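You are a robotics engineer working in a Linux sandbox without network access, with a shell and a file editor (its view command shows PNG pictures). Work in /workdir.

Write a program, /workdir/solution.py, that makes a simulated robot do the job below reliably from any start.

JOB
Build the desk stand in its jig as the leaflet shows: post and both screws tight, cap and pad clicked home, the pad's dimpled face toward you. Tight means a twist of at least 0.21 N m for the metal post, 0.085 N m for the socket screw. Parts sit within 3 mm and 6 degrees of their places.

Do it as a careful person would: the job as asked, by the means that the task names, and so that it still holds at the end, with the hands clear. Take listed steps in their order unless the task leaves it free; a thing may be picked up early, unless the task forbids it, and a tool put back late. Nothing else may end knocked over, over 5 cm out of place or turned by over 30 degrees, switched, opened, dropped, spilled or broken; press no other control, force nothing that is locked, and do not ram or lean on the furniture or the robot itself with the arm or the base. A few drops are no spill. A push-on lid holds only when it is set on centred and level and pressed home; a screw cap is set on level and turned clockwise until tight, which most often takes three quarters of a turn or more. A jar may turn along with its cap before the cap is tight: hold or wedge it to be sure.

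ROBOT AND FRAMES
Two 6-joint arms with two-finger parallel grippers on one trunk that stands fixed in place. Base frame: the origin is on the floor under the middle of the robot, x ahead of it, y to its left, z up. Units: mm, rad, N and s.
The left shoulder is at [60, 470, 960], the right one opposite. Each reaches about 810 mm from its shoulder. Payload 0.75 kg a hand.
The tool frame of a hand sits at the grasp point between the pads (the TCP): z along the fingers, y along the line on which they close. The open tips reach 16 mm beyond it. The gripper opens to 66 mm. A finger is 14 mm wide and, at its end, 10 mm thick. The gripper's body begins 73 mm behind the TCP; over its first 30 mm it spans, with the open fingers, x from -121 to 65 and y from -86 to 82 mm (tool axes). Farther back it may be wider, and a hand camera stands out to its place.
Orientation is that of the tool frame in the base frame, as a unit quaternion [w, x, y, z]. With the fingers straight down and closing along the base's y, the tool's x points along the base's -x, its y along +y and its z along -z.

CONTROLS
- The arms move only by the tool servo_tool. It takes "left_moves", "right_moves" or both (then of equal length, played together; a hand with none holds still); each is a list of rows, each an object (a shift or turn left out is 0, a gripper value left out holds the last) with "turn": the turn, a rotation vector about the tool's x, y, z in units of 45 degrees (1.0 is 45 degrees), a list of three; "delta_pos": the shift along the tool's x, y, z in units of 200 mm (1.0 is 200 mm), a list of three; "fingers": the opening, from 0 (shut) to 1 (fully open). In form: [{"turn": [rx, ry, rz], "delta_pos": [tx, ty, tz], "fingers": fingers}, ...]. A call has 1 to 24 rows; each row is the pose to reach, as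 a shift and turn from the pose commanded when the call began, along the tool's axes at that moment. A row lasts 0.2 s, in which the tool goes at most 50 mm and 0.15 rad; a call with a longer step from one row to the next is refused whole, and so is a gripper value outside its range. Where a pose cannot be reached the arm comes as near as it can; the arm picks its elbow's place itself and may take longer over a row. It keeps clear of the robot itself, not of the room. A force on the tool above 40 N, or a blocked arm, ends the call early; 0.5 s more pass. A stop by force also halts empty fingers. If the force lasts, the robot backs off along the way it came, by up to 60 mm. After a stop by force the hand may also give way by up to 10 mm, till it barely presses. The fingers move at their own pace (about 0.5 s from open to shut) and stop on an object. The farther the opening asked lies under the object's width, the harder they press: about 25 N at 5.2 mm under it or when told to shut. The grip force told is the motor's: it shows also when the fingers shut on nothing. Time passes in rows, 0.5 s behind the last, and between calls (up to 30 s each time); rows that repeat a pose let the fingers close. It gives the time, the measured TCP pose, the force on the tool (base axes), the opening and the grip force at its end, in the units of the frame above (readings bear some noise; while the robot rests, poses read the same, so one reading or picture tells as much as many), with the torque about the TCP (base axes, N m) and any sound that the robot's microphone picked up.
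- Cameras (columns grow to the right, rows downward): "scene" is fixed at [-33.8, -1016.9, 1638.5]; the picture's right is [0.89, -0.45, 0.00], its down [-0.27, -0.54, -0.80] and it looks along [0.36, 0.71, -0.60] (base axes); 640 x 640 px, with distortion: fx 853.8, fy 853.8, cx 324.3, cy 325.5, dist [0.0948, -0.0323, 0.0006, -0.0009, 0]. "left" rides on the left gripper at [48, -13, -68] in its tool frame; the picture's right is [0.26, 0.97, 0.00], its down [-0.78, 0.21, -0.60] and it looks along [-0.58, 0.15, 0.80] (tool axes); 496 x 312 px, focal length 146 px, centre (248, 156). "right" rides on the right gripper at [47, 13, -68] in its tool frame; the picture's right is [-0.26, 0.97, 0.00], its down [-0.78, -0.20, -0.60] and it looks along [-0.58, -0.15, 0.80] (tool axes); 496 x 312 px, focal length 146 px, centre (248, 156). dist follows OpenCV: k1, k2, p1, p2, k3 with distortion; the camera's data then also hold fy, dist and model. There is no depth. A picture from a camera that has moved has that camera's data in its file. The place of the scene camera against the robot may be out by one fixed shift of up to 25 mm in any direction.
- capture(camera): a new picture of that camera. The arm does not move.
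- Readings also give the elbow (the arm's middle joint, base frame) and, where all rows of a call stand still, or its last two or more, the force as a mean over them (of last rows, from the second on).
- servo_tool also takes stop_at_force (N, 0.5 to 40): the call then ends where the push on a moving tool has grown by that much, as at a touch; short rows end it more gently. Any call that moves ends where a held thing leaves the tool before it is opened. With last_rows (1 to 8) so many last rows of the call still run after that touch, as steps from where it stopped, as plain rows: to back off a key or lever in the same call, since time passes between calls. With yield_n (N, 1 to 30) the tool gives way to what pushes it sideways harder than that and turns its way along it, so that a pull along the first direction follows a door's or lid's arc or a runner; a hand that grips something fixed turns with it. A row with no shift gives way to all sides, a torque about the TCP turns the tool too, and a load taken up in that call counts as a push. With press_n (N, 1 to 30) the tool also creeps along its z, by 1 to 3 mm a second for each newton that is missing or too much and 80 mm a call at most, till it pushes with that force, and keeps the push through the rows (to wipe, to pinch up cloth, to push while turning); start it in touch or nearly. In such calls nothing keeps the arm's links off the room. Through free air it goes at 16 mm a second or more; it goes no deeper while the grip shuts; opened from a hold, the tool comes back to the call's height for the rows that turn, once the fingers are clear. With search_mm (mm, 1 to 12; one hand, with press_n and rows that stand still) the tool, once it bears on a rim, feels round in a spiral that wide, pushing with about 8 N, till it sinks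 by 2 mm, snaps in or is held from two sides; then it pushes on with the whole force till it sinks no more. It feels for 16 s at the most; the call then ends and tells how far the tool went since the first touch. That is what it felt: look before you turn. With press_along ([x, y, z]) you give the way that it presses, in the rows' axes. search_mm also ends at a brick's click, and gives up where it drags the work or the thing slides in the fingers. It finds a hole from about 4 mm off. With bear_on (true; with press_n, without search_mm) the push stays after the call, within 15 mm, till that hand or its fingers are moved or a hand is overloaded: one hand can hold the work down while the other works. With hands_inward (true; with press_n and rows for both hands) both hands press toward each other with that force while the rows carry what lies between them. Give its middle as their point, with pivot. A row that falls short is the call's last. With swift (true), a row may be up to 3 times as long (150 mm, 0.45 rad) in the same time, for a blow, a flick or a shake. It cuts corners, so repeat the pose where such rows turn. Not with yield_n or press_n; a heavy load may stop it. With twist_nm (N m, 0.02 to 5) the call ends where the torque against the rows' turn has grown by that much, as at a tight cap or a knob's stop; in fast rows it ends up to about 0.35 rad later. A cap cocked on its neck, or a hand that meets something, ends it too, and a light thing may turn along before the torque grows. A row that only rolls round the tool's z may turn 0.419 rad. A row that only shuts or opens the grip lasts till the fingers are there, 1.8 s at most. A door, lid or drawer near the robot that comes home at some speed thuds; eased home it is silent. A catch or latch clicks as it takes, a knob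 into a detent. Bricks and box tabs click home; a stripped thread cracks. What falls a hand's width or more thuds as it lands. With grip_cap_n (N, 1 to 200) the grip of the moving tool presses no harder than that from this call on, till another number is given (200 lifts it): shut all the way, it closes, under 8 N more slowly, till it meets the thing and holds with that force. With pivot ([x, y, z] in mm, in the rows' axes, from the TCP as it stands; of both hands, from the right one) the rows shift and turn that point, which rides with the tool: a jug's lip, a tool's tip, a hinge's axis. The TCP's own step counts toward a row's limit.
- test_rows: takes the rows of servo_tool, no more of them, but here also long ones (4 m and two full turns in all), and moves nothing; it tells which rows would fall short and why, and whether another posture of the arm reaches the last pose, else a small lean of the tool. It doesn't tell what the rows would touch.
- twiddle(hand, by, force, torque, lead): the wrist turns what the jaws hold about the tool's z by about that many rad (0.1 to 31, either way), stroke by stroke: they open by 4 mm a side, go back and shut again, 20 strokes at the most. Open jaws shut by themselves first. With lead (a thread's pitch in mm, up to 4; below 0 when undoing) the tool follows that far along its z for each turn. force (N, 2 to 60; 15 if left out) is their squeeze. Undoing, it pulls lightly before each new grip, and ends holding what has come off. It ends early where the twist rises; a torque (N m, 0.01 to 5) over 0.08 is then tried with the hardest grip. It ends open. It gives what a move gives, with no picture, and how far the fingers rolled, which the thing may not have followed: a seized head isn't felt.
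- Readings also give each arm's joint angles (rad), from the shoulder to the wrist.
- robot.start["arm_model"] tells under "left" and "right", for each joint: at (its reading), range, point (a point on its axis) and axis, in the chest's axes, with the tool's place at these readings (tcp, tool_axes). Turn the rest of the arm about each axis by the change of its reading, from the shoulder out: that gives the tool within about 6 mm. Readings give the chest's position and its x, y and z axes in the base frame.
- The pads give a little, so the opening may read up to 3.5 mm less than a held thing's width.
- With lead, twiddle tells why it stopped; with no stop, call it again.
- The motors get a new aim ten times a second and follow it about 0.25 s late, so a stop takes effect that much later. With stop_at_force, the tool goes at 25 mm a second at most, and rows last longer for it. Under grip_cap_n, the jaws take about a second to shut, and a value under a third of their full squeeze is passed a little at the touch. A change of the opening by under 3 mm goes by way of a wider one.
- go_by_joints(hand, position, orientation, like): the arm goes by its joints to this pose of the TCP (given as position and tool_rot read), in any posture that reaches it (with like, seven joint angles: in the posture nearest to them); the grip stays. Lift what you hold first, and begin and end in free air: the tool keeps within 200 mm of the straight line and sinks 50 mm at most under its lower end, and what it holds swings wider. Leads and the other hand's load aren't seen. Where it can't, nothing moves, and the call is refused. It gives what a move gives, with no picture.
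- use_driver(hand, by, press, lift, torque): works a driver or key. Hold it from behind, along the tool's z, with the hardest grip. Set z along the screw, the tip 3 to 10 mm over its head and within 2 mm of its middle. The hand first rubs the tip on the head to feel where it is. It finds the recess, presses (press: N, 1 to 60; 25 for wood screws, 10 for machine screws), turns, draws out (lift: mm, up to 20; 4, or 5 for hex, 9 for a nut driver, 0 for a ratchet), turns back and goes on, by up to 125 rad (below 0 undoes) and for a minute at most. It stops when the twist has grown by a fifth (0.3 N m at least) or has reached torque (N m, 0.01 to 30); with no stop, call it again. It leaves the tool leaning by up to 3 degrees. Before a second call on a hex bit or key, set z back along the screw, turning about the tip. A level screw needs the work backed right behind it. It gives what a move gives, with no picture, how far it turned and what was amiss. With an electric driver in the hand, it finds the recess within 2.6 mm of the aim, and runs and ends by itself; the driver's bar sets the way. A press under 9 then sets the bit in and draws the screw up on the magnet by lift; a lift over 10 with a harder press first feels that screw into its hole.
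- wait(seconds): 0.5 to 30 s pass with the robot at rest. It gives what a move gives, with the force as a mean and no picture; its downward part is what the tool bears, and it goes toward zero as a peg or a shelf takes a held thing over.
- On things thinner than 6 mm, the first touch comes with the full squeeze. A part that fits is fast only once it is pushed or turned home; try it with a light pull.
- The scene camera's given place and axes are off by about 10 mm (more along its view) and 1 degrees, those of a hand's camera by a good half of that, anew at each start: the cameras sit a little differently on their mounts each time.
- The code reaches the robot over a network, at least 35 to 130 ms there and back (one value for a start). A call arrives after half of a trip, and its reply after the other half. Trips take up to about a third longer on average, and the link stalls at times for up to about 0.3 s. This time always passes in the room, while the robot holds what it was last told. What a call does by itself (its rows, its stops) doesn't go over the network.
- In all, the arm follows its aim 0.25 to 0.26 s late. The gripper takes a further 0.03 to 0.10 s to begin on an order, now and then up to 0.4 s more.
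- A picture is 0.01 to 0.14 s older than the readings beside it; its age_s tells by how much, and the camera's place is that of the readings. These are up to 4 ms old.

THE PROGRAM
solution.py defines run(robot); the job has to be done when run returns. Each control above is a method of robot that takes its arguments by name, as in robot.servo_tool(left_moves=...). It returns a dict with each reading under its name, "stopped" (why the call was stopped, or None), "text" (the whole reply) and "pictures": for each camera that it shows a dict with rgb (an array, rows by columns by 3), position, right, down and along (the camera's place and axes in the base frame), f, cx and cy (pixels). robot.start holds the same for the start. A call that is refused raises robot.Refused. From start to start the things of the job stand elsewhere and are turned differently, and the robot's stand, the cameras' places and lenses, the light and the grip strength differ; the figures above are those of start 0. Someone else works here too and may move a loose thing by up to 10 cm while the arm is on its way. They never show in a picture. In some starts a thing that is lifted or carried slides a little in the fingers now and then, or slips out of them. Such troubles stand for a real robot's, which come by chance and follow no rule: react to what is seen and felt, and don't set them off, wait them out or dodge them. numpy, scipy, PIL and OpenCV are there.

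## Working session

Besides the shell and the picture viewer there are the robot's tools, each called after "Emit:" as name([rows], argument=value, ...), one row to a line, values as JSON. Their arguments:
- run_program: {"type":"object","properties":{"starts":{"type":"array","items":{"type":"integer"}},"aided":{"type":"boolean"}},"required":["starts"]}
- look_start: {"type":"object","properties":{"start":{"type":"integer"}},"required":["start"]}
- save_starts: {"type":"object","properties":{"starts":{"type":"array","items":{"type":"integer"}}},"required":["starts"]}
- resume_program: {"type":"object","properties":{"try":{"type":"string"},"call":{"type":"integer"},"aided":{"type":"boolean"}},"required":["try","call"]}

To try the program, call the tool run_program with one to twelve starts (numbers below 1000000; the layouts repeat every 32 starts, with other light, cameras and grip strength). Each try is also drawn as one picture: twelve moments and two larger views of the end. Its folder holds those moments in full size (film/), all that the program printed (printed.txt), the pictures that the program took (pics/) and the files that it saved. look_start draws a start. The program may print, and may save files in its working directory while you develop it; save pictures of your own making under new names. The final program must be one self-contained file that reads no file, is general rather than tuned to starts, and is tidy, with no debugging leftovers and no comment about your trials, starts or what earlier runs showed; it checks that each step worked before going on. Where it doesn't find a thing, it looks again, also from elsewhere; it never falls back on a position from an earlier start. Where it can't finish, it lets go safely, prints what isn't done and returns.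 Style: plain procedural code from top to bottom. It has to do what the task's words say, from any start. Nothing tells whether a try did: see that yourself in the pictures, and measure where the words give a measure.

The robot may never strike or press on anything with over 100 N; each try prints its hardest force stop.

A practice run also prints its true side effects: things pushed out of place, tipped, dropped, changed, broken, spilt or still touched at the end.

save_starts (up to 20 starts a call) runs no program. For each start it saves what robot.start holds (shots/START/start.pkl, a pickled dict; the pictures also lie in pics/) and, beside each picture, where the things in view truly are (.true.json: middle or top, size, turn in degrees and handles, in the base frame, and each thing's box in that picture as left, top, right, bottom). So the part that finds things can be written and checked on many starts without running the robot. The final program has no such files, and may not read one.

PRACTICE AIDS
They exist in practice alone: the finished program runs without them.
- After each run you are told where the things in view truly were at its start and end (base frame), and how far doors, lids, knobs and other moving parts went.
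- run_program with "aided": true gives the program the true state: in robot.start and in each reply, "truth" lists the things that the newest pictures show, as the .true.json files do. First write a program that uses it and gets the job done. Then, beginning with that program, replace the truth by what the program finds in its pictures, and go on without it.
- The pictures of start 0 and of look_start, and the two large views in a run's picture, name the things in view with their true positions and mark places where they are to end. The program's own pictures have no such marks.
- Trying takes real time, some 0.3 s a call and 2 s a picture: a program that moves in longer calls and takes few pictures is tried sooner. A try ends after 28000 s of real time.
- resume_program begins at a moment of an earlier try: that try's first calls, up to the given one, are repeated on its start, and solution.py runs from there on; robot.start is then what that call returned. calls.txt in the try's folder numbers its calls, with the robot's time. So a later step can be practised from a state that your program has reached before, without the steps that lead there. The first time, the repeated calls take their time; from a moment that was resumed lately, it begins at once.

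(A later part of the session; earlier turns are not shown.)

```bash
cd /workdir; cat src/p6_handling.py
```

```text
# ---------------------------------------------------------------- choosing a grip

ALL_ROUND, LENGTHWISE, CROSSWISE = range(24), (0, 12), (6, 18)
# Where a part may be pinched: along it, the fingertips' height on it, its width there, the headings, the cost.
GRIPS = {
    'foot': [(0, 16, 15.6, ALL_ROUND, 0)],
    'weight': [(0, .3, 56, ALL_ROUND, 0)],
    'dome': [(0, 25, 39, ALL_ROUND, 0)],
    'post': [(0, 63, 32, ALL_ROUND, 0), (0, 91, 21.2, ALL_ROUND, 1)],
    'sleeve': [(0, 59, 40, ALL_ROUND, 0)],
    'collar': [(0, 3, 42, ALL_ROUND, 0), (50, 19, 10.2, ALL_ROUND, 30)],
    'cap': [(0, 2, 39.2, ALL_ROUND, 0)],
    'nylon': [(0, -6, 24, ALL_ROUND, 0), (0, -2.5, 24, ALL_ROUND, 1), (0, .3, 24, ALL_ROUND, 3)],
    'arm': [(35, 2, 17.5, LENGTHWISE, 0), (89, 19, 10.2, ALL_ROUND, 30)],
    'cup': [(0, .6, 22, ALL_ROUND, 0)],
    'screw': [(0, 12, 9.6, ALL_ROUND, 0)],
    'holder': [(34, 13, 17.5, LENGTHWISE, 0), (0, 2, 24, ALL_ROUND, 2), (34, 17, 24, CROSSWISE, 3), (34, 20, 26, ALL_ROUND, 30)],
    'pad': [(0, 90, 8, LENGTHWISE, 0), (0, 70, 8, LENGTHWISE, 1)],
}
LYING_GRIPS = {'post': [(-3, 9, 32, LENGTHWISE, 0)], 'sleeve': [(0, 13, 40, LENGTHWISE, 0)],
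               'screw': [(6, .8, 9.6, LENGTHWISE, 0), (.2, .8, 18.5, CROSSWISE, 6)]}
SQUEEZE = {'nylon': 6}
# A block that is pinched askew may turn in the fingers as far as its narrow side.
NARROWEST = {'holder': 17.5}
# Where each part ends: on what, where on it, how far above that its way is free, and where it begins to fit closely.
SEATS = {
    'foot': ('jig', at(z=8), 5, 5),
    'weight1': ('foot', at(z=4), 48, 31),
    'weight2': ('foot', at(z=10), 42, 25),
    'dome': ('foot', at(z=4), 48, 18.5),
    'post': ('foot', at(z=42), 10, 10),
    'sleeve': ('post', at(), 111, 81),
    'collar': ('post', at(z=81.7), 30, 30),
    'cap': ('post', at(z=102), 9, 9),
    'nylon1': ('collar', at(50, 0, 12), 19, 19),
    'arm': ('collar', at(50, 0, 14), 17, 17),
    'cup1': ('arm', at(z=13.3), 4.4, 4.4),
    'nylon2': ('arm', at(89, 0, 13.3), 19, 19),
    'screw1': ('cup1', at(z=.2), 6, 5.7),
    'holder': ('arm', at(89, 0, 15.3), 17, 17),
    'cup2': ('holder', at(z=13.3), 4.4, 4.4),
    'screw2': ('cup2', at(z=.2), 6, 5.7),
    'pad': ('holder', at(34, 0, 11.5), 20.5, 20.5),
}
HEADINGS = np.arange(0, 360, 15) * DEG
TILTS = np.array([0, 6, 12, 18, 24, 30, 36, 42, 48, 55, 62, -12, -24, -36]) * DEG
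RELAY_COST = 5
# How much wider than a part the fingers open: as a rule, and where room is short.
SPARES = (18, 8)


def seat_of(name):
    """Where a part is to end, turned as the jig is."""
    base, place = SEATS[name][:2]
    T, jig = pose_of(base) @ place, pose_of('jig')
    if name in FORKS:
        way = apply(jig, FORKS[name]) - T[:3, 3]
        return at(*T[:3, 3], np.arctan2(way[1], way[0]))
    return T @ at(yaw=yaw_of(jig) - yaw_of(T))


def lift_for(name):
    return 45 if name == 'pad' else 25


@functools.cache
def grips_of(kind, lying):
    """The tool's poses on a part, its widths and the costs, in rows that differ only by a turn about the part's axis."""
    grips, widths, costs = [], [], []
    for along, tips, width, headings, cost in (LYING_GRIPS if lying else GRIPS)[kind]:
        fingers = np.vstack([finger_points(FINGER_POINTS, side, width + 4) for side in (-1, 1)])
        for tilt, ahead in itertools.product(TILTS, HEADINGS[list(headings)] if lying else [0]):
            point = np.array([along, 0, tips + 6.8 * np.cos(tilt) + 4.3 * abs(np.sin(tilt))])
            grips.append([at(yaw=turn) @ invert(LYING[kind]) @ tool_pose(point, ahead, tilt) if lying else tool_pose(point, turn, tilt)
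                          for turn in HEADINGS])
            widths.append(width)
            costs.append([cost + (tilt / .5) ** 2 if (lying or k in headings) and clearance(SHAPES[kind], apply(grip, fingers)).min() > 0
                          else FREE for k, grip in enumerate(grips[-1])])
    return np.array(grips), widths, np.array(costs)


def grips_on(name):
    return grips_of(kind_of(name), kind_of(name) in LYING and is_lying(pose_of(name)))


def resting(name):
    """How a part lies: level, unless it is clearly askew."""
    pose = pose_of(name)
    return pose if lean_of(name, pose) > ASKEW and kind_of(name) not in SMALL and name not in state['built'] else levelled(name, pose)


def grip_room(name, hand, poses, gap, lift):
    return np.minimum(*(arm_room(hand, [raised(T, up) for T in poses], min(OPENING, gap), [name]) for up in (0, lift)))


def efforts(name, pose, lift=25, spares=SPARES):
    """For each hand and grip, what it costs to hold a part at a pose and to lift it from there; FREE where it can't."""
    grips, widths, own = grips_on(name)
    costs = np.full((len(HANDS), *own.shape), FREE)
    for h, hand in enumerate(HANDS):
        for row, poses in enumerate(pose @ grips):
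            able = [k for k, T in enumerate(poses)
                    if own[row, k] < FREE and abs(T[2, 1]) < .3 and joints_allow(hand, T) and joints_allow(hand, raised(T, lift))]
            for narrow, spare in enumerate(spares):
                room = grip_room(name, hand, poses[able], widths[row] + spare, lift) if able else []
                for k, free in zip(able, room):
                    q, far = joints_for(hand, poses[k]), max(0, stretch(hand, poses[k]) - 545)
                    if free > -5 * narrow:
                        costs[h, row, k] = ((q[5] / 2.2) ** 2 + (q[3] / .8) ** 2 + (far / 25) ** 2 + 8 * abs(poses[k, 2, 1])
                                            + (6 / (free + 1) if free > 0 else 6 - 8 * free) + 6 * narrow)
                able = [k for k, free in zip(able, room) if -10 < free <= 0]
    return costs


def best_way(name, taking, giving=0., precise=True):
    """The cheapest hand and grip for a carry. A round part may arrive at any turn; a precise carry wants a view from above."""
    grips, widths, own = grips_on(name)
    giving = giving + np.zeros_like(taking)
    if precise:
        eyes = (grips @ MOUNT['right'])[..., :3, 3]
        giving += own + (np.arctan2(np.hypot(eyes[..., 0], eyes[..., 1]), eyes[..., 2]) / .7) ** 2
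    taking = taking + (0 if precise else np.minimum(own, 2 + own / 8))
    total = taking + (giving.min(2, keepdims=True) if kind_of(name) in ROUND else giving)
    h, row, k = np.unravel_index(total.argmin(), total.shape)
    turn = HEADINGS[giving[h, row].argmin()] - HEADINGS[k] if kind_of(name) in ROUND else 0
    return {'cost': total[h, row, k], 'hand': HANDS[h], 'grip': grips[row, k], 'width': widths[row], 'turn': turn, 'spot': None}


def cheapest(name, ways):
    way = min(ways, key=lambda way: way['cost'])
    if way['cost'] >= FREE / 2:
        raise RuntimeError('no grip reaches the ' + name)
    return way


def free_spots(name):
    """Places on the mat, clear of everything, that lie well for one hand or for both."""
    kind = kind_of(name)
    points = np.array([(x, y, TABLE + 9) for x in range(260, 540, 15) for y in range(-450, 400, 15)], float)
    radius = 22 + np.hypot(*(apply(resting(name), OUTLINE[kind]) - middle_of(name, resting(name)))[:, :2].T).max()
    cells = ((points[:, :2] - BENCH[::2]) / CELL).astype(int)
    mat = cv2.blur(state['mat'], (int(radius),) * 2)[tuple(cells.T)]
    points = points[(mat > .8) & (room_round(points, [name]) > radius - 7) & (room_round(points - 8 * UP, [name]) > 8)]
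    far = np.array([np.maximum(np.hypot(*(points - SHOULDER[hand])[:, :2].T), 400) for hand in HANDS])
    spots = []
    for order_of_merit in (far[0], far[1], far.max(0), far.max(0), far.max(0)):
        apart = [p for p in points[np.argsort(order_of_merit)] if all(np.linalg.norm(p - other) > 70 for other in spots)]
        spots += apart[:1]
    return [at(x, y, TABLE) for x, y, _ in spots]


def relay(name, taking, spot, onward):
    """The way to a spot on the mat, with the cost of going on from there."""
    there = efforts(name, spot, lift_for(name))
    way = best_way(name, taking, there, False)
    return dict(way, spot=spot, cost=way['cost'] / 2 + RELAY_COST + onward(there))


def plan_raising(name):
    """The way to stand a fallen part up, or else to lay it so that this can be done."""
    taking, spots = efforts(name, resting(name)), free_spots(name)
    standing = [efforts(name, spot) for spot in spots]
    ways = [dict(best_way(name, taking, there, False), spot=spot) for spot, there in zip(spots, standing)]
    if all(way['cost'] > 3 * RELAY_COST for way in ways):
        ways += [relay(name, taking, spot @ at(yaw=yaw) @ LYING[kind_of(name)],
                       lambda there: best_way(name, there, np.min(standing, axis=0), False)['cost'])
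                 for spot in spots[:3] for yaw in HEADINGS[::2]]
    return cheapest(name, ways or [{'cost': FREE}])


def plan_carry(name, direct=False, aside=False):
    """The way to take a part to its seat, or else to a spot from which that goes better."""
    kind = kind_of(name)
    if kind in LYING and is_lying(pose_of(name)):
        return plan_raising(name)
    taking, lowest = efforts(name, resting(name), lift_for(name)), SEATS[name][3] - 8 if kind == 'nylon' else 2
    giving = 0 if aside else efforts(name, raised(seat_of(name), lowest), SEATS[name][2] + 10 - lowest, [7])
    ways = [best_way(name, taking, FREE if aside else giving)]
    if ways[0]['cost'] > (FREE / 2 if direct else RELAY_COST + (9 if kind == 'nylon' else 5)) and name != 'pad':
        ways += [relay(name, taking, spot @ at(yaw=yaw) @ at(*-BALL[kind][0][:2]), lambda there: best_way(name, there, giving)['cost'])
                 for spot in free_spots(name) for yaw in ([0] if kind in ROUND else HEADINGS[::3])]
    return cheapest(name, ways)


# ---------------------------------------------------------------- handling

HOVER, DRAG = 3., 40.
LIGHT, FIRM = 2.8, 3.6
# Where a part is tried on its seat, round by round: strides along the line of sight, where the doubt is greatest, and across it.
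PECKS = (((0, 0), (0, 0), (1, 0), (-1, 0)),
         ((0, 0), (.5, .8), (-.5, -.8), (-.5, .8), (.5, -.8)),
         ((0, 0), (2, 0), (-2, 0), (1.5, .8), (-1.5, -.8), (1.5, -.8), (-1.5, .8), (0, 1.6), (0, -1.6)))
STRIDES = {'screw': 1, 'pad': 1.7}
CREEP, SLIDE = np.array([.5, .1, .5, .5 * DEG, 3 * DEG, .5 * DEG]), np.array([2.5, .1, 2.5, 1.5 * DEG, 7 * DEG, 4 * DEG])


def grip_pose(name, way, height=0.):
    return within_reach(way['hand'], raised(resting(name) @ way['grip'], height))


def approach(name, way):
    """Brings the open hand over a part. Gives whether the part is there."""
    hand, loose, was = way['hand'], things[name]['on'] is None, pose_of(name)
    clear = top_of(name, was) - apply(grip_pose(name, way), PINCH)[2] + 7
    roomy = grip_room(name, hand, [grip_pose(name, way)], way['width'] + SPARES[0], 25)[0] > 1.5
    park(OTHER[hand])
    travel(hand, grip_pose(name, way, clear + 30), gap=min(OPENING, way['width'] + SPARES[0 if roomy else 1]))
    for side, turn in ((2.5, 2), (6, 10)):
        if loose:
            loosen_on_ground(name, side, turn)
        before = middle_of(name, pose_of(name))
        support = look(hand, name)
        if support > SURE or not loose:
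            break
    if side > 5 and np.linalg.norm(middle_of(name, pose_of(name)) - before) > 8:
        return False
    if support > .15:
        move(hand, grip_pose(name, way, clear + 6), pace=20)
        support = look(hand, name)
    return support > (SURE if loose else .25)


def grasp(name, way):
    """Takes the fingers down round a part and shuts them."""
    hand, slack = way['hand'], .65 if kind_of(name) in SMALL else 1.1
    height = pose_of(hand)[2, 3] - grip_pose(name, way)[2, 3]
    move(hand, grip_pose(name, way, height - 4), grip_pose(name, way, 3), pace=12)
    look(hand, name)
    settle(hand, grip_pose(name, way), PINCH, 1.2 * slack, slack, 5)
    for _ in range(3):
        set_gap(hand, 0, SQUEEZE.get(kind_of(name), 200))
        if gap_of(hand) < way['width'] + .5:
            break
    if not NARROWEST.get(name, way['width']) - 5 < gap_of(hand) < way['width'] + 4:
        open_and_rise(hand, way['width'])
        if name not in state['built']:
            lose(name, False)
        raise RuntimeError('the fingers missed the ' + name)


def pick(name, way):
    """Grasps a part and lifts it. The fingers centre it between them and set it upright in that direction."""
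    hand, grip = way['hand'], way['grip']
    grasp(name, way)
    state['origin'] = dict(way, turn=0, spot=resting(name))
    hand_over(name, hand)
    things[name]['width'] = NARROWEST.get(name, way['width'])
    pinch = at(*apply(grip, PINCH), np.arctan2(-grip[0, 1], grip[1, 1]))
    loosen(name, np.array([.7, 2, .4, 2 * DEG, 1.5 * DEG, 2 * DEG]), pinch)
    pin(name, pinch, hand, invert(grip) @ pinch, np.array([FREE, .2, FREE, .7 * DEG, FREE, FREE]))
    loosen(name, spread(0, 0, 7 * (kind_of(name) == 'nylon'), 14 * (name in NARROWEST) * abs(np.sin(2 * yaw_of(pinch)))), pinch)
    move(hand, within_reach(hand, raised(pose_of(hand), lift_for(name))), pace=10)
    look_at_load(hand)


def look_at_load(hand, jolt=1.):
    """Looks how the held part lies in the fingers. It creeps a little with each jolt, and with a full one it may have slid.

    Gives whether it shows about as well as at first.
    """
    name, view = held_by(hand), snapshot(hand)
    pinch = invert(things[name]['pose']) @ frame(p=PINCH)
    loosen(name, jolt * CREEP, pinch)
    loosen(name, spread(0, 0, 0, jolt * {'foot': 4, 'collar': 2}.get(name, 0)), frame(p=pinch[:3, 3]))
    if jolt == 1:
        cov, unmoved = state['cov'].copy(), support_of(view, name, FREE)
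        loosen(name, SLIDE, pinch)
        if support_of(view, name, FREE) < unmoved + .05:
            state['cov'] = cov
    support = track_all(view, name)
    return support > max(.25, .6 * things[name].setdefault('support', support))


def watch_load(hand, jolt=1.):
    if not look_at_load(hand, jolt) and held_by(hand) in ('collar', *FORKS):
        raise RuntimeError('the ' + held_by(hand) + ' has swung round in the fingers')


def bear_down(hand, push, way, held_up=0.):
    """Sinks by a way at most, until the hand is held up by a push. Gives the mm of command by which it is held up."""
    floor = apply(pose_of(hand), PINCH)[2] - way
    while held_up < push / STIFFNESS and way > 0:
        step = min(way + 1.5, 2 + push / STIFFNESS - held_up, 6)
        held_up += step - sink(hand, step)
        way = apply(pose_of(hand), PINCH)[2] - floor
    return held_up


def open_and_rise(hand, width):
    set_gap(hand, min(OPENING, width + 14))
    move(hand, within_reach(hand, raised(pose_of(hand), 35)), pace=12)


def set_down(name, way, detour=0):
    """Puts the held part on its spot. The pad has to find the slots of its rack."""
    hand, spot, clear = way['hand'], way['spot'], lift_for(name) - 22

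    def over(height):
        return within_reach(hand, raised(spot, height) @ at(yaw=way['turn']) @ invert(things[name]['pose']))

    travel(hand, over(lift_for(name) + detour))
    look_at_load(hand)
< truncated lines 303-374 >
    height = HOVER + (free - close if free < close + 10 else 0)

    def goal():
        down = joint_effects(hand, apply(pose_of(hand), spot))[:3, 1]
        hover = np.clip(above_seat(name)[2] - close, height - 1, height + 1)
        return at(*(hover * down / down[2] + shift)) @ over_seat(name, close)

    slack = .7 if kind_of(name) in STURDY else .55
    for tries in (2, 3, 3, 3):
        settle(hand, goal(), spot, .8 * slack, 1.2, tries, state['play'])
        watch_load(hand, .1)
        state['play'] = state['errors'][hand][6:12].copy()
        if is_at(hand, goal(), spot, slack, 1.3):
            break


def wiggle(hand, sway, roll):
    """Sways the wrist round in loops and rolls it to and fro while the hand bears down. Gives how far it sank."""
    tip = apply(pose_of(hand), PINCH)
    aim = at_ease(hand) * (1 - LEAN) + joints_for(hand, state['command'][hand]) * LEAN
    bend = np.linalg.pinv(joint_effects(hand, tip)[:2, 3:5], .2)
    steer(hand, [aim + np.clip(min(k, 19 - k) / 4, 0, 1) * np.r_[0, 0, 0, sway * bend @ [np.cos(k), np.sin(k)], roll * np.sin(.65 * k)]
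                 for k in range(21)])
    return tip[2] - apply(pose_of(hand), PINCH)[2]


def work_down(name, hand, floor, enough, firm):
    """Bears the part down toward a floor over its seat. Where it catches, a firm hand wiggles it. Gives whether it got low enough."""
    held_up = 0
    for share in (0, .6, 1) if firm else (0,):
        if share:
            held_up -= wiggle(hand, 7 * share, 3.5 * DEG * share * (kind_of(name) not in ROUND))
        held_up = bear_down(hand, FIRM if firm or name in SCREWS else LIGHT, above_seat(name)[2] - floor, held_up)
        if above_seat(name)[2] < enough:
            break
    if above_seat(name)[2] > enough - .7:
        if firm or name in SCREWS:
            may_have_shifted()
        look_at_load(hand, .3 if name in SCREWS else 1)
    return above_seat(name)[2] < enough


def enter(name, hand, pecks):
    """Pecks round the seat until the part goes in. A screw first touches the top of its washer, to learn its own height."""
    base, _, _, close = SEATS[name]
    inside = 1.5 if name == 'foot' else close - 3
    sight = seat_of(name)[:3, 3] - locate_camera(hand)[0][:3, 3]
    axes = rot_z(np.arctan2(sight[1], sight[0]))[:, :2]
    if name in SCREWS:
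        line_up(name, hand, axes @ (0, 5))
        bear_down(hand, FIRM, 12)
        pin(name, np.eye(4), base, at(z=SHAPES['cup'][0][4]), spread(FREE, .2, FREE, FREE))
    for shift in pecks:
        line_up(name, hand, STRIDES.get(kind_of(name), 1.3) * axes @ shift)
        if work_down(name, hand, inside - .8, inside, kind_of(name) in STURDY):
            return True
        if name != 'foot':
            inside = max(inside, min(above_seat(name)[2], close + .5) - 2.6)
    return False


def rest_height(name):
    """How far over its seat a part comes to lie: a tower bears it up where the collar droops."""
    return max(0, apply(pose_of('jig'), FORKS[name])[2] - seat_of(name)[2, 3]) if name in FORKS else 0


def lower(name, hand):
    """Takes the entered part down to its seat. Where it lands beside its fork, it is lifted and set down again."""
    rest = rest_height(name)
    while above_seat(name)[2] > rest + 13:
        before = above_seat(name)[2]
        glide(hand, over_seat(name, max(before - 14, rest + 9)))
        if before - above_seat(name)[2] < 1.5:
            break
    for nudge in (0, .8, -.8, 0) if name in FORKS else ():
        if work_down(name, hand, rest - 3, rest + 2, True):
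            return True
        jig = pose_of('jig')
        fork = apply(invert(seat_of(name)) @ jig, FORKS[name])[0]
        aside = apply(invert(jig) @ pose_of(name), np.array([fork, 0, 0]))[1]
        glide(hand, at(*jig[:3, 1] * (nudge - .5 * aside)) @ over_seat(name, rest + 10))
    return work_down(name, hand, rest - 3, rest + 2 + (name == 'dome'), True) or name not in ('post', *FORKS) and above_seat(name)[2] < 8


def feed(hand):
    """Works an entered screw down onto its thread."""
    held_up = bear_down(hand, FIRM, 8)
    bear_down(hand, FIRM, 4, held_up - wiggle(hand, 3.5, 0))


def clicks_due(*names):
    """How many of the parts that click, among the built and the named, have not been heard to hold."""
    return len(set(CLICKED) & {*state['built'], *names}) - state['sounds'].count('snap') + state['sounds'].count('pop')


def press_home(name, hand):
    """Presses harder and harder until the part clicks. Gives whether it did, or is down all the same."""
    held_up, snaps = 0, state['sounds'].count('snap')
    if above_seat(name)[2] > 9:
        glide(hand, over_seat(name, 6))
    while clicks_due(name) > 0 and state['sounds'].count('snap') == snaps and held_up < 26 / STIFFNESS:
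        held_up += 3.5 - sink(hand, 3.5)
    if held_up > 20:
        sink(hand, 12 - held_up)
    return state['sounds'].count('snap') > snaps or clicks_due(name) <= 0 or above_seat(name)[2] < 3


def insert(name, way):
    """Takes the held part onto its seat. A washer is only started on its pin, since it would flip if it were pushed."""
    hand = way['hand']
    for pecks in PECKS * 2 if name == 'pad' else PECKS[:2] if name in FORKS else PECKS:
        bring(name, way)
        if kind_of(name) in ('nylon', 'cup'):
            line_up(name, hand, 0)
            return bear_down(hand, LIGHT, above_seat(name)[2] - SEATS[name][3] + (2.3 if kind_of(name) == 'nylon' else 4.5))
        if enter(name, hand, pecks):
            if name in SCREWS:
                return feed(hand)
            if (press_home if name in CLICKED else lower)(name, hand):
                return
    raise RuntimeError('the ' + name + ' did not go home')


def shows_seated(name, view, last, least):
    """Whether a view shows a part, left at a pose, on its seat."""
    seat, kind = seat_of(name), kind_of(name)
    base = 'jig' if name in FORKS else SEATS[name][0]
    pose = invert(pose_of(base)) @ seat @ at(z=rest_height(name), yaw=yaw_of(invert(seat) @ last))
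    put(name, base, pose, spread(1.8, .6, 3, 0) if kind == 'cup' else spread(.6, 1.2, 1.5, 0 if kind in ROUND else 4 if name == 'foot' else 2))
    may_have_shifted()
    support, lie = track_all(view, name), to_twist(invert(seat_of(name)) @ pose_of(name))
    if name in CLICKED and clicks_due(name) <= 0:
        return True
    if name == 'foot' and (np.hypot(*lie[3:5]) > 2.2 * DEG or abs(lie[5]) > 4 * DEG) or not has_its_tone(view, name):
        return False
    return support > least and np.hypot(*lie[:2]) < (5 if kind == 'cup' else 2.5)


def is_seated(name, hand, last, least=.3):
    """Looks whether a part that has left the hand lies on its seat, if need be from elsewhere too."""
    return shows_seated(name, snapshot(hand), last, least) or any(
        shows_seated(name, view, last, least + .05) for view in peek(np.r_[seat_of(name)[:2, 3], top_of(name, seat_of(name))], .6))


def tamp(name, way):
    """Rubs with the fingertips, astride the pin, on a washer that may hang on top of it, so that it drops."""
    hand, tips = way['hand'], PINCH + [0, 0, 6.5]
    top = seat_of(name) @ at(z=SEATS[name][3], yaw=way['turn']) @ frame(way['grip'][:3, :3]) @ frame(p=-tips)
    move(hand, raised(top, 13), pace=10, gap=16)
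    down = joint_effects(hand, apply(pose_of(hand), tips))[:3, 1]
    settle(hand, at(*7 * down / down[2]) @ top, tips, .8, 1.2, 3)
    held_up = bear_down(hand, LIGHT, 12)
    for sway in (4, 7):
        if miss_of(hand, top, tips)[2] < 4:
            held_up -= wiggle(hand, sway, 0)
            held_up = bear_down(hand, LIGHT, 5 - miss_of(hand, top, tips)[2], held_up)
    open_and_rise(hand, way['width'])


def let_go(name, way):
    """Opens the hand and looks at the part. Gives whether it lies on its seat."""
    hand, last = way['hand'], pose_of(name)
    hand_over(name, None)
    open_and_rise(hand, way['width'])
    if kind_of(name) == 'nylon' and not shows_seated(name, snapshot(hand), last, .3):
        tamp(name, way)
    return is_seated(name, hand, last)


def centre(name, point, slack):
    """Shifts a part that has a point beside its place, by shutting the fingers round that place."""
    for _ in range(3):
        off = (apply(resting(name), point) - apply(seat_of(name), point)) * [1, 1, 0]
        size = np.linalg.norm(off)
        if size < slack:
            break
        grips, widths, _ = grips_on(name)
        closing = (resting(name) @ grips)[..., :3, 1]
        unfit = 12 * (1 - (closing @ off / size) ** 2) + FREE * (np.array(widths) > 30)[:, None]
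        way = cheapest(name, [best_way(name, efforts(name, resting(name)) + unfit)])
        approach(name, way)
        shift = at(*-off * min(1, 5 / size))
        grasp(name, dict(way, grip=invert(resting(name)) @ shift @ resting(name) @ way['grip']))
        open_and_rise(way['hand'], way['width'])
        is_seated(name, way['hand'], resting(name) @ at(yaw=min(1, 5 / size) * wrap(yaw_of(seat_of(name)) - yaw_of(pose_of(name)))))


def bed(name, base, place):
    """Tells the filter that a part lies flat on its base."""
    pin(name, np.eye(4), base, place @ at(yaw=yaw_of(invert(pose_of(base)) @ pose_of(name))), spread(FREE, .35, .5, FREE))


def secure():
    """Presses the cap or the pad again where one was heard to pop off."""
    for name in CLICKED * 2:
        if name in state['built'] and clicks_due() > 0:
            way = cheapest(name, [best_way(name, efforts(name, resting(name)))])
            may_have_shifted()
            approach(name, way)
            grasp(name, way)
            press_home(name, way['hand'])
            open_and_rise(way['hand'], way['width'])


# ---------------------------------------------------------------- tightening

PITCH, ROLL_END = 1.25, 2.35
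AXLE = np.array([.8, 0, 16.5])
# What a threaded part bears on and how far over that it ends, where the fingertips may turn it (height and width),
# how far it surely turns freely, the torque beyond friction that shows it tight, and how many grips must find that.
THREADS = {'post': ('foot', 37, ((100, 32), (80, 32), (60, 32)), 22, .26, 1),
           'screw1': ('cup1', -6.6, ((7.2, 9.6),), 37, .06, 4),
           'screw2': ('cup2', -6.6, ((7.2, 9.6),), 37, .06, 4)}


def twist_on(hand):
    return -pose_of(hand)[:3, 2] @ state['reply'][hand + '_moment']


def roll_of(hand):
    return SIDE[hand] * state['joints'][hand][5]


def roll_to(hand, aim, roll, pace):
    start = SIDE[hand] * aim[5]
    angles = np.linspace(start, roll, 2 + int(abs(roll - start) / pace))
    steer(hand, [aim + (SIDE[hand] * angle - aim[5]) * ROLL for angle in angles])


def wind_up(hand, torque, faceted):
    """Turns on in small steps. Gives whether the wrist came to bear the torque: steadily, or at the corners of a faceted head."""
    aim, borne, enough = at_ease(hand), [0, 0, 0, twist_on(hand) * faceted], False
    while len(borne) < 8 or not enough and len(borne) < (14 if faceted else 11):
        aim = aim + SIDE[hand] * (6 if faceted else 4.5) * DEG * ROLL
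        steer(hand, [aim])
        borne.append(twist_on(hand))
        enough = np.mean(sorted(borne)[-2:] if faceted else borne[-4:]) >= torque
    relax(hand)
    return enough


def turning_pose(name, hand, height, tilt):
    """The tool over a threaded part with its roll wound back. Its fingers close across the jig and so centre the part."""
    jig, part = pose_of('jig'), pose_of(name)
    point = apply(part, (pose_of(THREADS[name][0])[2, 3] + height - part[2, 3]) * UP)
    point -= jig[:3, 1] * np.clip(apply(invert(jig), point)[1], -1.5, 1.5)
    out = point - SHOULDER[hand]
    heading = np.arctan2(out[1], out[0])
    roll = (heading - yaw_of(jig) + 2.8) % np.pi - 2.8
    return frame(rot_z(heading) @ rot_y(-tilt) @ DOWN, point) @ at(yaw=roll) @ frame(p=-AXLE)


def tighten(name):
    """Turns a part in, stroke by stroke. Near the end the strokes go bit by bit, and the wrist feels for the torque."""
    base, end, holds, free_turn, torque, proofs = THREADS[name]
    hand = min(HANDS, key=lambda hand: np.linalg.norm(pose_of(name)[:3, 3] - SHOULDER[hand]) - 15 * SIDE[hand] * (name != 'post'))
    choices = [(height, width, tilt) for tilt in np.arange(0, 11, 2) * DEG for height, width in holds]
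    height, width, tilt = min(choices, key=lambda c: max(stretch(hand, turning_pose(name, hand, c[0], c[2])) - 575, 0) + 100 * c[2])
    top = pose_of(name)[2, 3] + max(s[4] for s in SHAPES[kind_of(name)]) - pose_of(base)[2, 3]
    gap, idle, tight = width + (10 if name == 'post' else 6.5), [.03] * 3, 0
    things[name].setdefault('turned', 0)

    def over(level):
        return within_reach(hand, turning_pose(name, hand, level, tilt))

    def to_go():
        return max(pose_of(name)[2, 3] - pose_of(base)[2, 3] - end, 0)

    park(OTHER[hand])
    travel(hand, over(top + 25), gap=gap + 4)
    look(hand, name)
    move(hand, over(top + 6), pace=10)
    look(hand, name)
    move(hand, over(top + 3), over(height + 3), pace=10, gap=gap)
    for stroke in range(30):
        if stroke % 3 == 0 or tight or not is_at(hand, over(height + .5 * to_go()), AXLE, 1.2, 2):
            if things[name]['turned'] < free_turn + 5:
                may_have_shifted()
            look(hand, name)
        settle(hand, over(height + .5 * to_go()), AXLE, .8, .9, 4)
        set_gap(hand, 0)
        start, turned = roll_of(hand), things[name]['turned']
        if not -3.5 < gap_of(hand) - width < 2:
            raise RuntimeError('the fingers missed the ' + name)
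        while roll_of(hand) < ROLL_END - .1:
            bearing = at_ease(hand) + (friction(state['joints'][hand])[1] + .1 * DEG * (turned < 5)) * LEAN
            roll_to(hand, bearing, min(max(start + free_turn - turned, roll_of(hand) + .8), ROLL_END), .15 if turned < 2 else .3)
            if turned + roll_of(hand) - start < free_turn - 1:
                idle.append(twist_on(hand))
            if twist_on(hand) > np.median(idle) + max(.6 * torque, .1 * (turned < free_turn - 5)):
                break
        feel = roll_of(hand) < ROLL_END - .1 or twist_on(hand) > np.median(idle) + .6 * torque or turned > free_turn
        if feel and (name == 'post' or turned > free_turn - 3):
            tight += wind_up(hand, np.median(idle) + torque, name in SCREWS)
        things[name]['turned'] += roll_of(hand) - start
        things[name]['pose'] = raised(things[name]['pose'], -min(.92 * (roll_of(hand) - start) * PITCH / (2 * np.pi), to_go()))
        loosen(name, spread(.1, .3, .3, 0) * (turned < free_turn))
        set_gap(hand, gap)
        if tight == proofs:
            break
        roll_to(hand, at_ease(hand), start, .4)
    move(hand, within_reach(hand, raised(pose_of(hand), top - height + 25)), pace=12)
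    if tight < proofs:
        raise RuntimeError('the ' + name + ' did not come tight')
    for part, on, place in [('collar', 'post', SEATS['collar'][1])] * (name == 'screw1') + [(name, base, at(z=end))]:
        loosen(part, spread(0, 1, 2, 0))
        bed(part, on, place)
    look(hand, name)
```

```bash
cd /workdir; cat src/p7_job.py
```

```text
# ---------------------------------------------------------------- the job

def is_over_seat(name, pose):
    return SEATS[name][0] in ('jig', *state['built']) and np.hypot(*(pose - seat_of(name))[:2, 3]) < 12


def is_where_left(name):
    """Looks for a lost part where it last was; for one that left the fingers, on its seat or where it was taken up."""
    last, dropped = state['lost'][name], state['dropped'] == name
    state['dropped'] = None
    if dropped and is_over_seat(name, last):
        return seen_close(name, [raised(seat_of(name), height) for height in np.arange(SEATS[name][3], 0, -6)], 2.5)
    if dropped and np.hypot(*(last - state['origin']['spot'])[:2, 3]) > 30:
        return False
    return seen_close(name, lies_like(name, state['origin']['spot'] if dropped else last))


def find_again(name):
    """Looks for a part where it was, then round there, then over the whole bench."""
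    if name in state['lost'] and is_where_left(name):
        return
    x, y, _ = middle = middle_of(name, state['lost'].get(name, at(450, -80, TABLE)))
    hand = min(HANDS, key=lambda hand: np.linalg.norm(middle - SHOULDER[hand]))
    out = np.arctan2(y - SHOULDER[hand][1], x - SHOULDER[hand][0])
    ring = [(x - 90 * np.cos(a), y - 90 * np.sin(a), a / DEG, 10) for a in out + np.array([-90, -45, 0, 45, 90]) * DEG]
    near = (max(x - 140, BENCH[0]), x + 140, y - 140, y + 140)
    whole = [(hand, [(x + 25, y - 30, heading + 25, tilt) for x, y, heading, tilt in STATIONS[hand]]) for hand in HANDS]
    views = []
    for box, rounds, heights in ((near, [(hand, ring)], (895, 935, 975, 1015)), (BENCH, whole, (935, 975, 1015))):
        for hand, stations in rounds:
            views += tour(hand, stations, heights)
        poses = likely_poses(name, views, plan_views(views, box, 1.8), box, True) if views else []
        take_reply(state['reply'])
        if any(seen_close(name, lies_like(name, pose)) for _, pose in poses[:3 if box is near else 8]):
            return
    raise RuntimeError('the ' + name + ' is not to be seen')


def take(name, aside=False):
    """Gets a part into a hand that can fit it, by way of a free spot where that is needed, or only sets it aside."""
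    for attempt in range(7):
        if name in SCREWS and name in things:
            lose(name, False)
        if name not in things:
            find_again(name)
        make_room(name)
        way = plan_carry(name, attempt > 2, aside)
        if not approach(name, way):
            lose(name, False)
            continue
        pick(name, way)
        if way['spot'] is not None:
            set_down(name, way)
        if way['spot'] is None or aside:
            return way
    raise RuntimeError('the ' + name + ' could not be taken')


def slid_home(name):
    """Looks whether a part that left the fingers over its seat has found the way down by itself."""
    if state['dropped'] != name or not is_over_seat(name, state['lost'][name]):
        return False
    if not is_seated(name, state['origin']['hand'], state['lost'][name], .42):
        del things[name]
    return name in things


def fit(name):
    if name not in state['built'] and not slid_home(name):
        if name == 'arm':
            centre('collar', SEATS['arm'][1][:3, 3], 2.5)
        way = take(name)
        insert(name, way)
        if not let_go(name, way):
            lose(name, True)
            raise RuntimeError('the ' + name + ' is not on its seat')
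    state['built'] += [name] * (name not in state['built'])
    state['dropped'] = None
    if kind_of(name) == 'cup':
        centre(name, np.zeros(3), 1)
        bed(name, *SEATS[name][:2])
    if name in THREADS:
        tighten(name)


def back_off():
    """Puts a held part back where it was, and lifts the hands clear."""
    for hand in HANDS:
        if held_by(hand):
            set_down(held_by(hand), state['origin'], 80)
        elif arm_room(hand, [pose_of(hand)], gap_of(hand))[0] < 15:
            open_and_rise(hand, gap_of(hand) - 8)


def persist(step, *arguments):
    """Does a step, and starts it anew after a trouble."""
    for attempt in range(4):
        try:
            if attempt:
                back_off()
            return step(*arguments)
        except (RuntimeError, state['robot'].Refused) as trouble:
            print('Trouble:', trouble)
    raise RuntimeError('gave up')


def clear_jig():
    """Sets aside the screws that stand where the foot or the arm is to go."""
    for name in SCREWS:
        x, y, _ = apply(invert(pose_of('jig')), (pose_of(name) if name in things else state['lost'].get(name, at()))[:3, 3])
        if np.hypot(x, y) < 68 or (0 < x < 125 and abs(y) < 45):
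            take(name, aside=True)


def build(names):
    for name in names:
        persist(fit, name)
        persist(secure)
        state['done'].append(name)


def withdraw():
    back_off()
    for hand in HANDS:
        park(hand)


def run(robot):
    begin(robot)
    for hand in HANDS:
        seat_camera(view_from(hand, robot.start['pictures'][hand]))
    try:
        persist(survey)
        persist(clear_jig)
        build(SEATS)
        if clicks_due() > 0:
            print('Not done: the cap or the pad has not clicked')
    except RuntimeError:
        print('Not done:', ', '.join(name for name in SEATS if name not in state['done']))
    try:
        persist(withdraw)
    except RuntimeError:
        print('Not done: the hands are not back at the sides')
```

```bash
cd /workdir; sed -n 298,378p src/p6_handling.py
```

```text
    def over(height):
        return within_reach(hand, raised(spot, height) @ at(yaw=way['turn']) @ invert(things[name]['pose']))

    travel(hand, over(lift_for(name) + detour))
    look_at_load(hand)
    for aside in (0, 1.5, -1.5, 3, -3) if name == 'pad' else (0,):
        move(hand, over(clear + 5), pace=10)
        settle(hand, over(clear) @ at(y=aside), PINCH, 1 if name == 'pad' else 3, 1.5, 3)
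        bear_down(hand, LIGHT, 12)
        if pose_of(name)[2, 3] < spot[2, 3] + clear - 7:
            glide(hand, over(1) @ at(y=aside))
            break
    flat = levelled(name, pose_of(name))
    put_loose(name, raised(flat, spot[2, 3] - flat[2, 3]))
    open_and_rise(hand, way['width'])
    look(hand, name)


def make_room(name):
    """Draws the rack a little nearer by its pad, if a part stands hemmed in behind it."""
    rack = pose_of('rack')
    x, y, _ = apply(invert(rack), pose_of(name)[:3, 3])
    plate = apply(rack @ at(y=-DRAG), outline_of(SHAPES['rack'][:1]))
    if (not state['dragged'] and abs(x) < 150 and y > 25 and room_round(plate, ['rack', 'pad']).min() > 2
            and efforts(name, resting(name)).min() > 7):
        way = cheapest('pad', [best_way('pad', efforts('pad', resting('pad')))])
        hand, state['dragged'] = way['hand'], True
        approach('pad', way)
        grasp('pad', way)
        start, pull = pose_of(hand), at(*-DRAG * rack[:3, 1])
        move(hand, raised(start, 4), raised(pull @ start, 4), raised(pull @ start, 1), pace=5)
        things['rack']['pose'] = at(*(pose_of(hand) - start)[:2, 3]) @ things['rack']['pose']
        loosen_on_ground('rack', 3, 3)
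        loosen('pad', spread(1.5, .3, 1, 1))
        open_and_rise(hand, way['width'])
        look(hand, 'pad')


def over_seat(name, height):
    """The tool's pose that has the held part at a height over its seat; a round part keeps the turn that it has."""
    return seat_of(name) @ at(z=height, yaw=state['turn']) @ invert(things[name]['pose'])


def above_seat(name):
    seat = seat_of(name)
    return rot_z(yaw_of(seat)) @ apply(invert(seat), pose_of(name)[:3, 3])


def bring(name, way):
    hand, (_, _, free, close) = way['hand'], SEATS[name]
    state.update(turn=way['turn'], play=0)
    travel(hand, within_reach(hand, over_seat(name, free + 25)))
    if name != 'pad':
        may_have_shifted()
    watch_load(hand)
    move(hand, over_seat(name, free + 9), pace=10)
    watch_load(hand, .3)
    if free > close + 10:
        move(hand, over_seat(name, free + 4), over_seat(name, close + 7), pace=8)
        watch_load(hand, .3)


def may_have_shifted():
    """The stand has play in its nest, the collar turns on the post, and the arm and the holder swing in their forks."""
    for name, deviations in (('foot', spread(.3, 0, .05, .3)), ('collar', spread(.1, .1, .4, 1.2))):
        if name in state['built']:
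            loosen(name, deviations)
    for name in FORKS:
        if name in state['built']:
            base, place = SEATS[name][:2]
            loosen(name, spread(.3, .15, .3, .8), invert(things[name]['pose']) @ at(*FORKS[name]))
            pin(name, at(z=7), base, place @ at(z=7, yaw=yaw_of(invert(pose_of(base)) @ pose_of(name))), spread(.6, FREE, FREE, FREE))


def line_up(name, hand, shift):
    """Holds the part just over its seat, where the shoulder alone will swing it in."""
    spot, (_, _, free, close) = things[name]['pose'][:3, 3], SEATS[name]
    height = HOVER + (free - close if free < close + 10 else 0)

    def goal():
        down = joint_effects(hand, apply(pose_of(hand), spot))[:3, 1]
```

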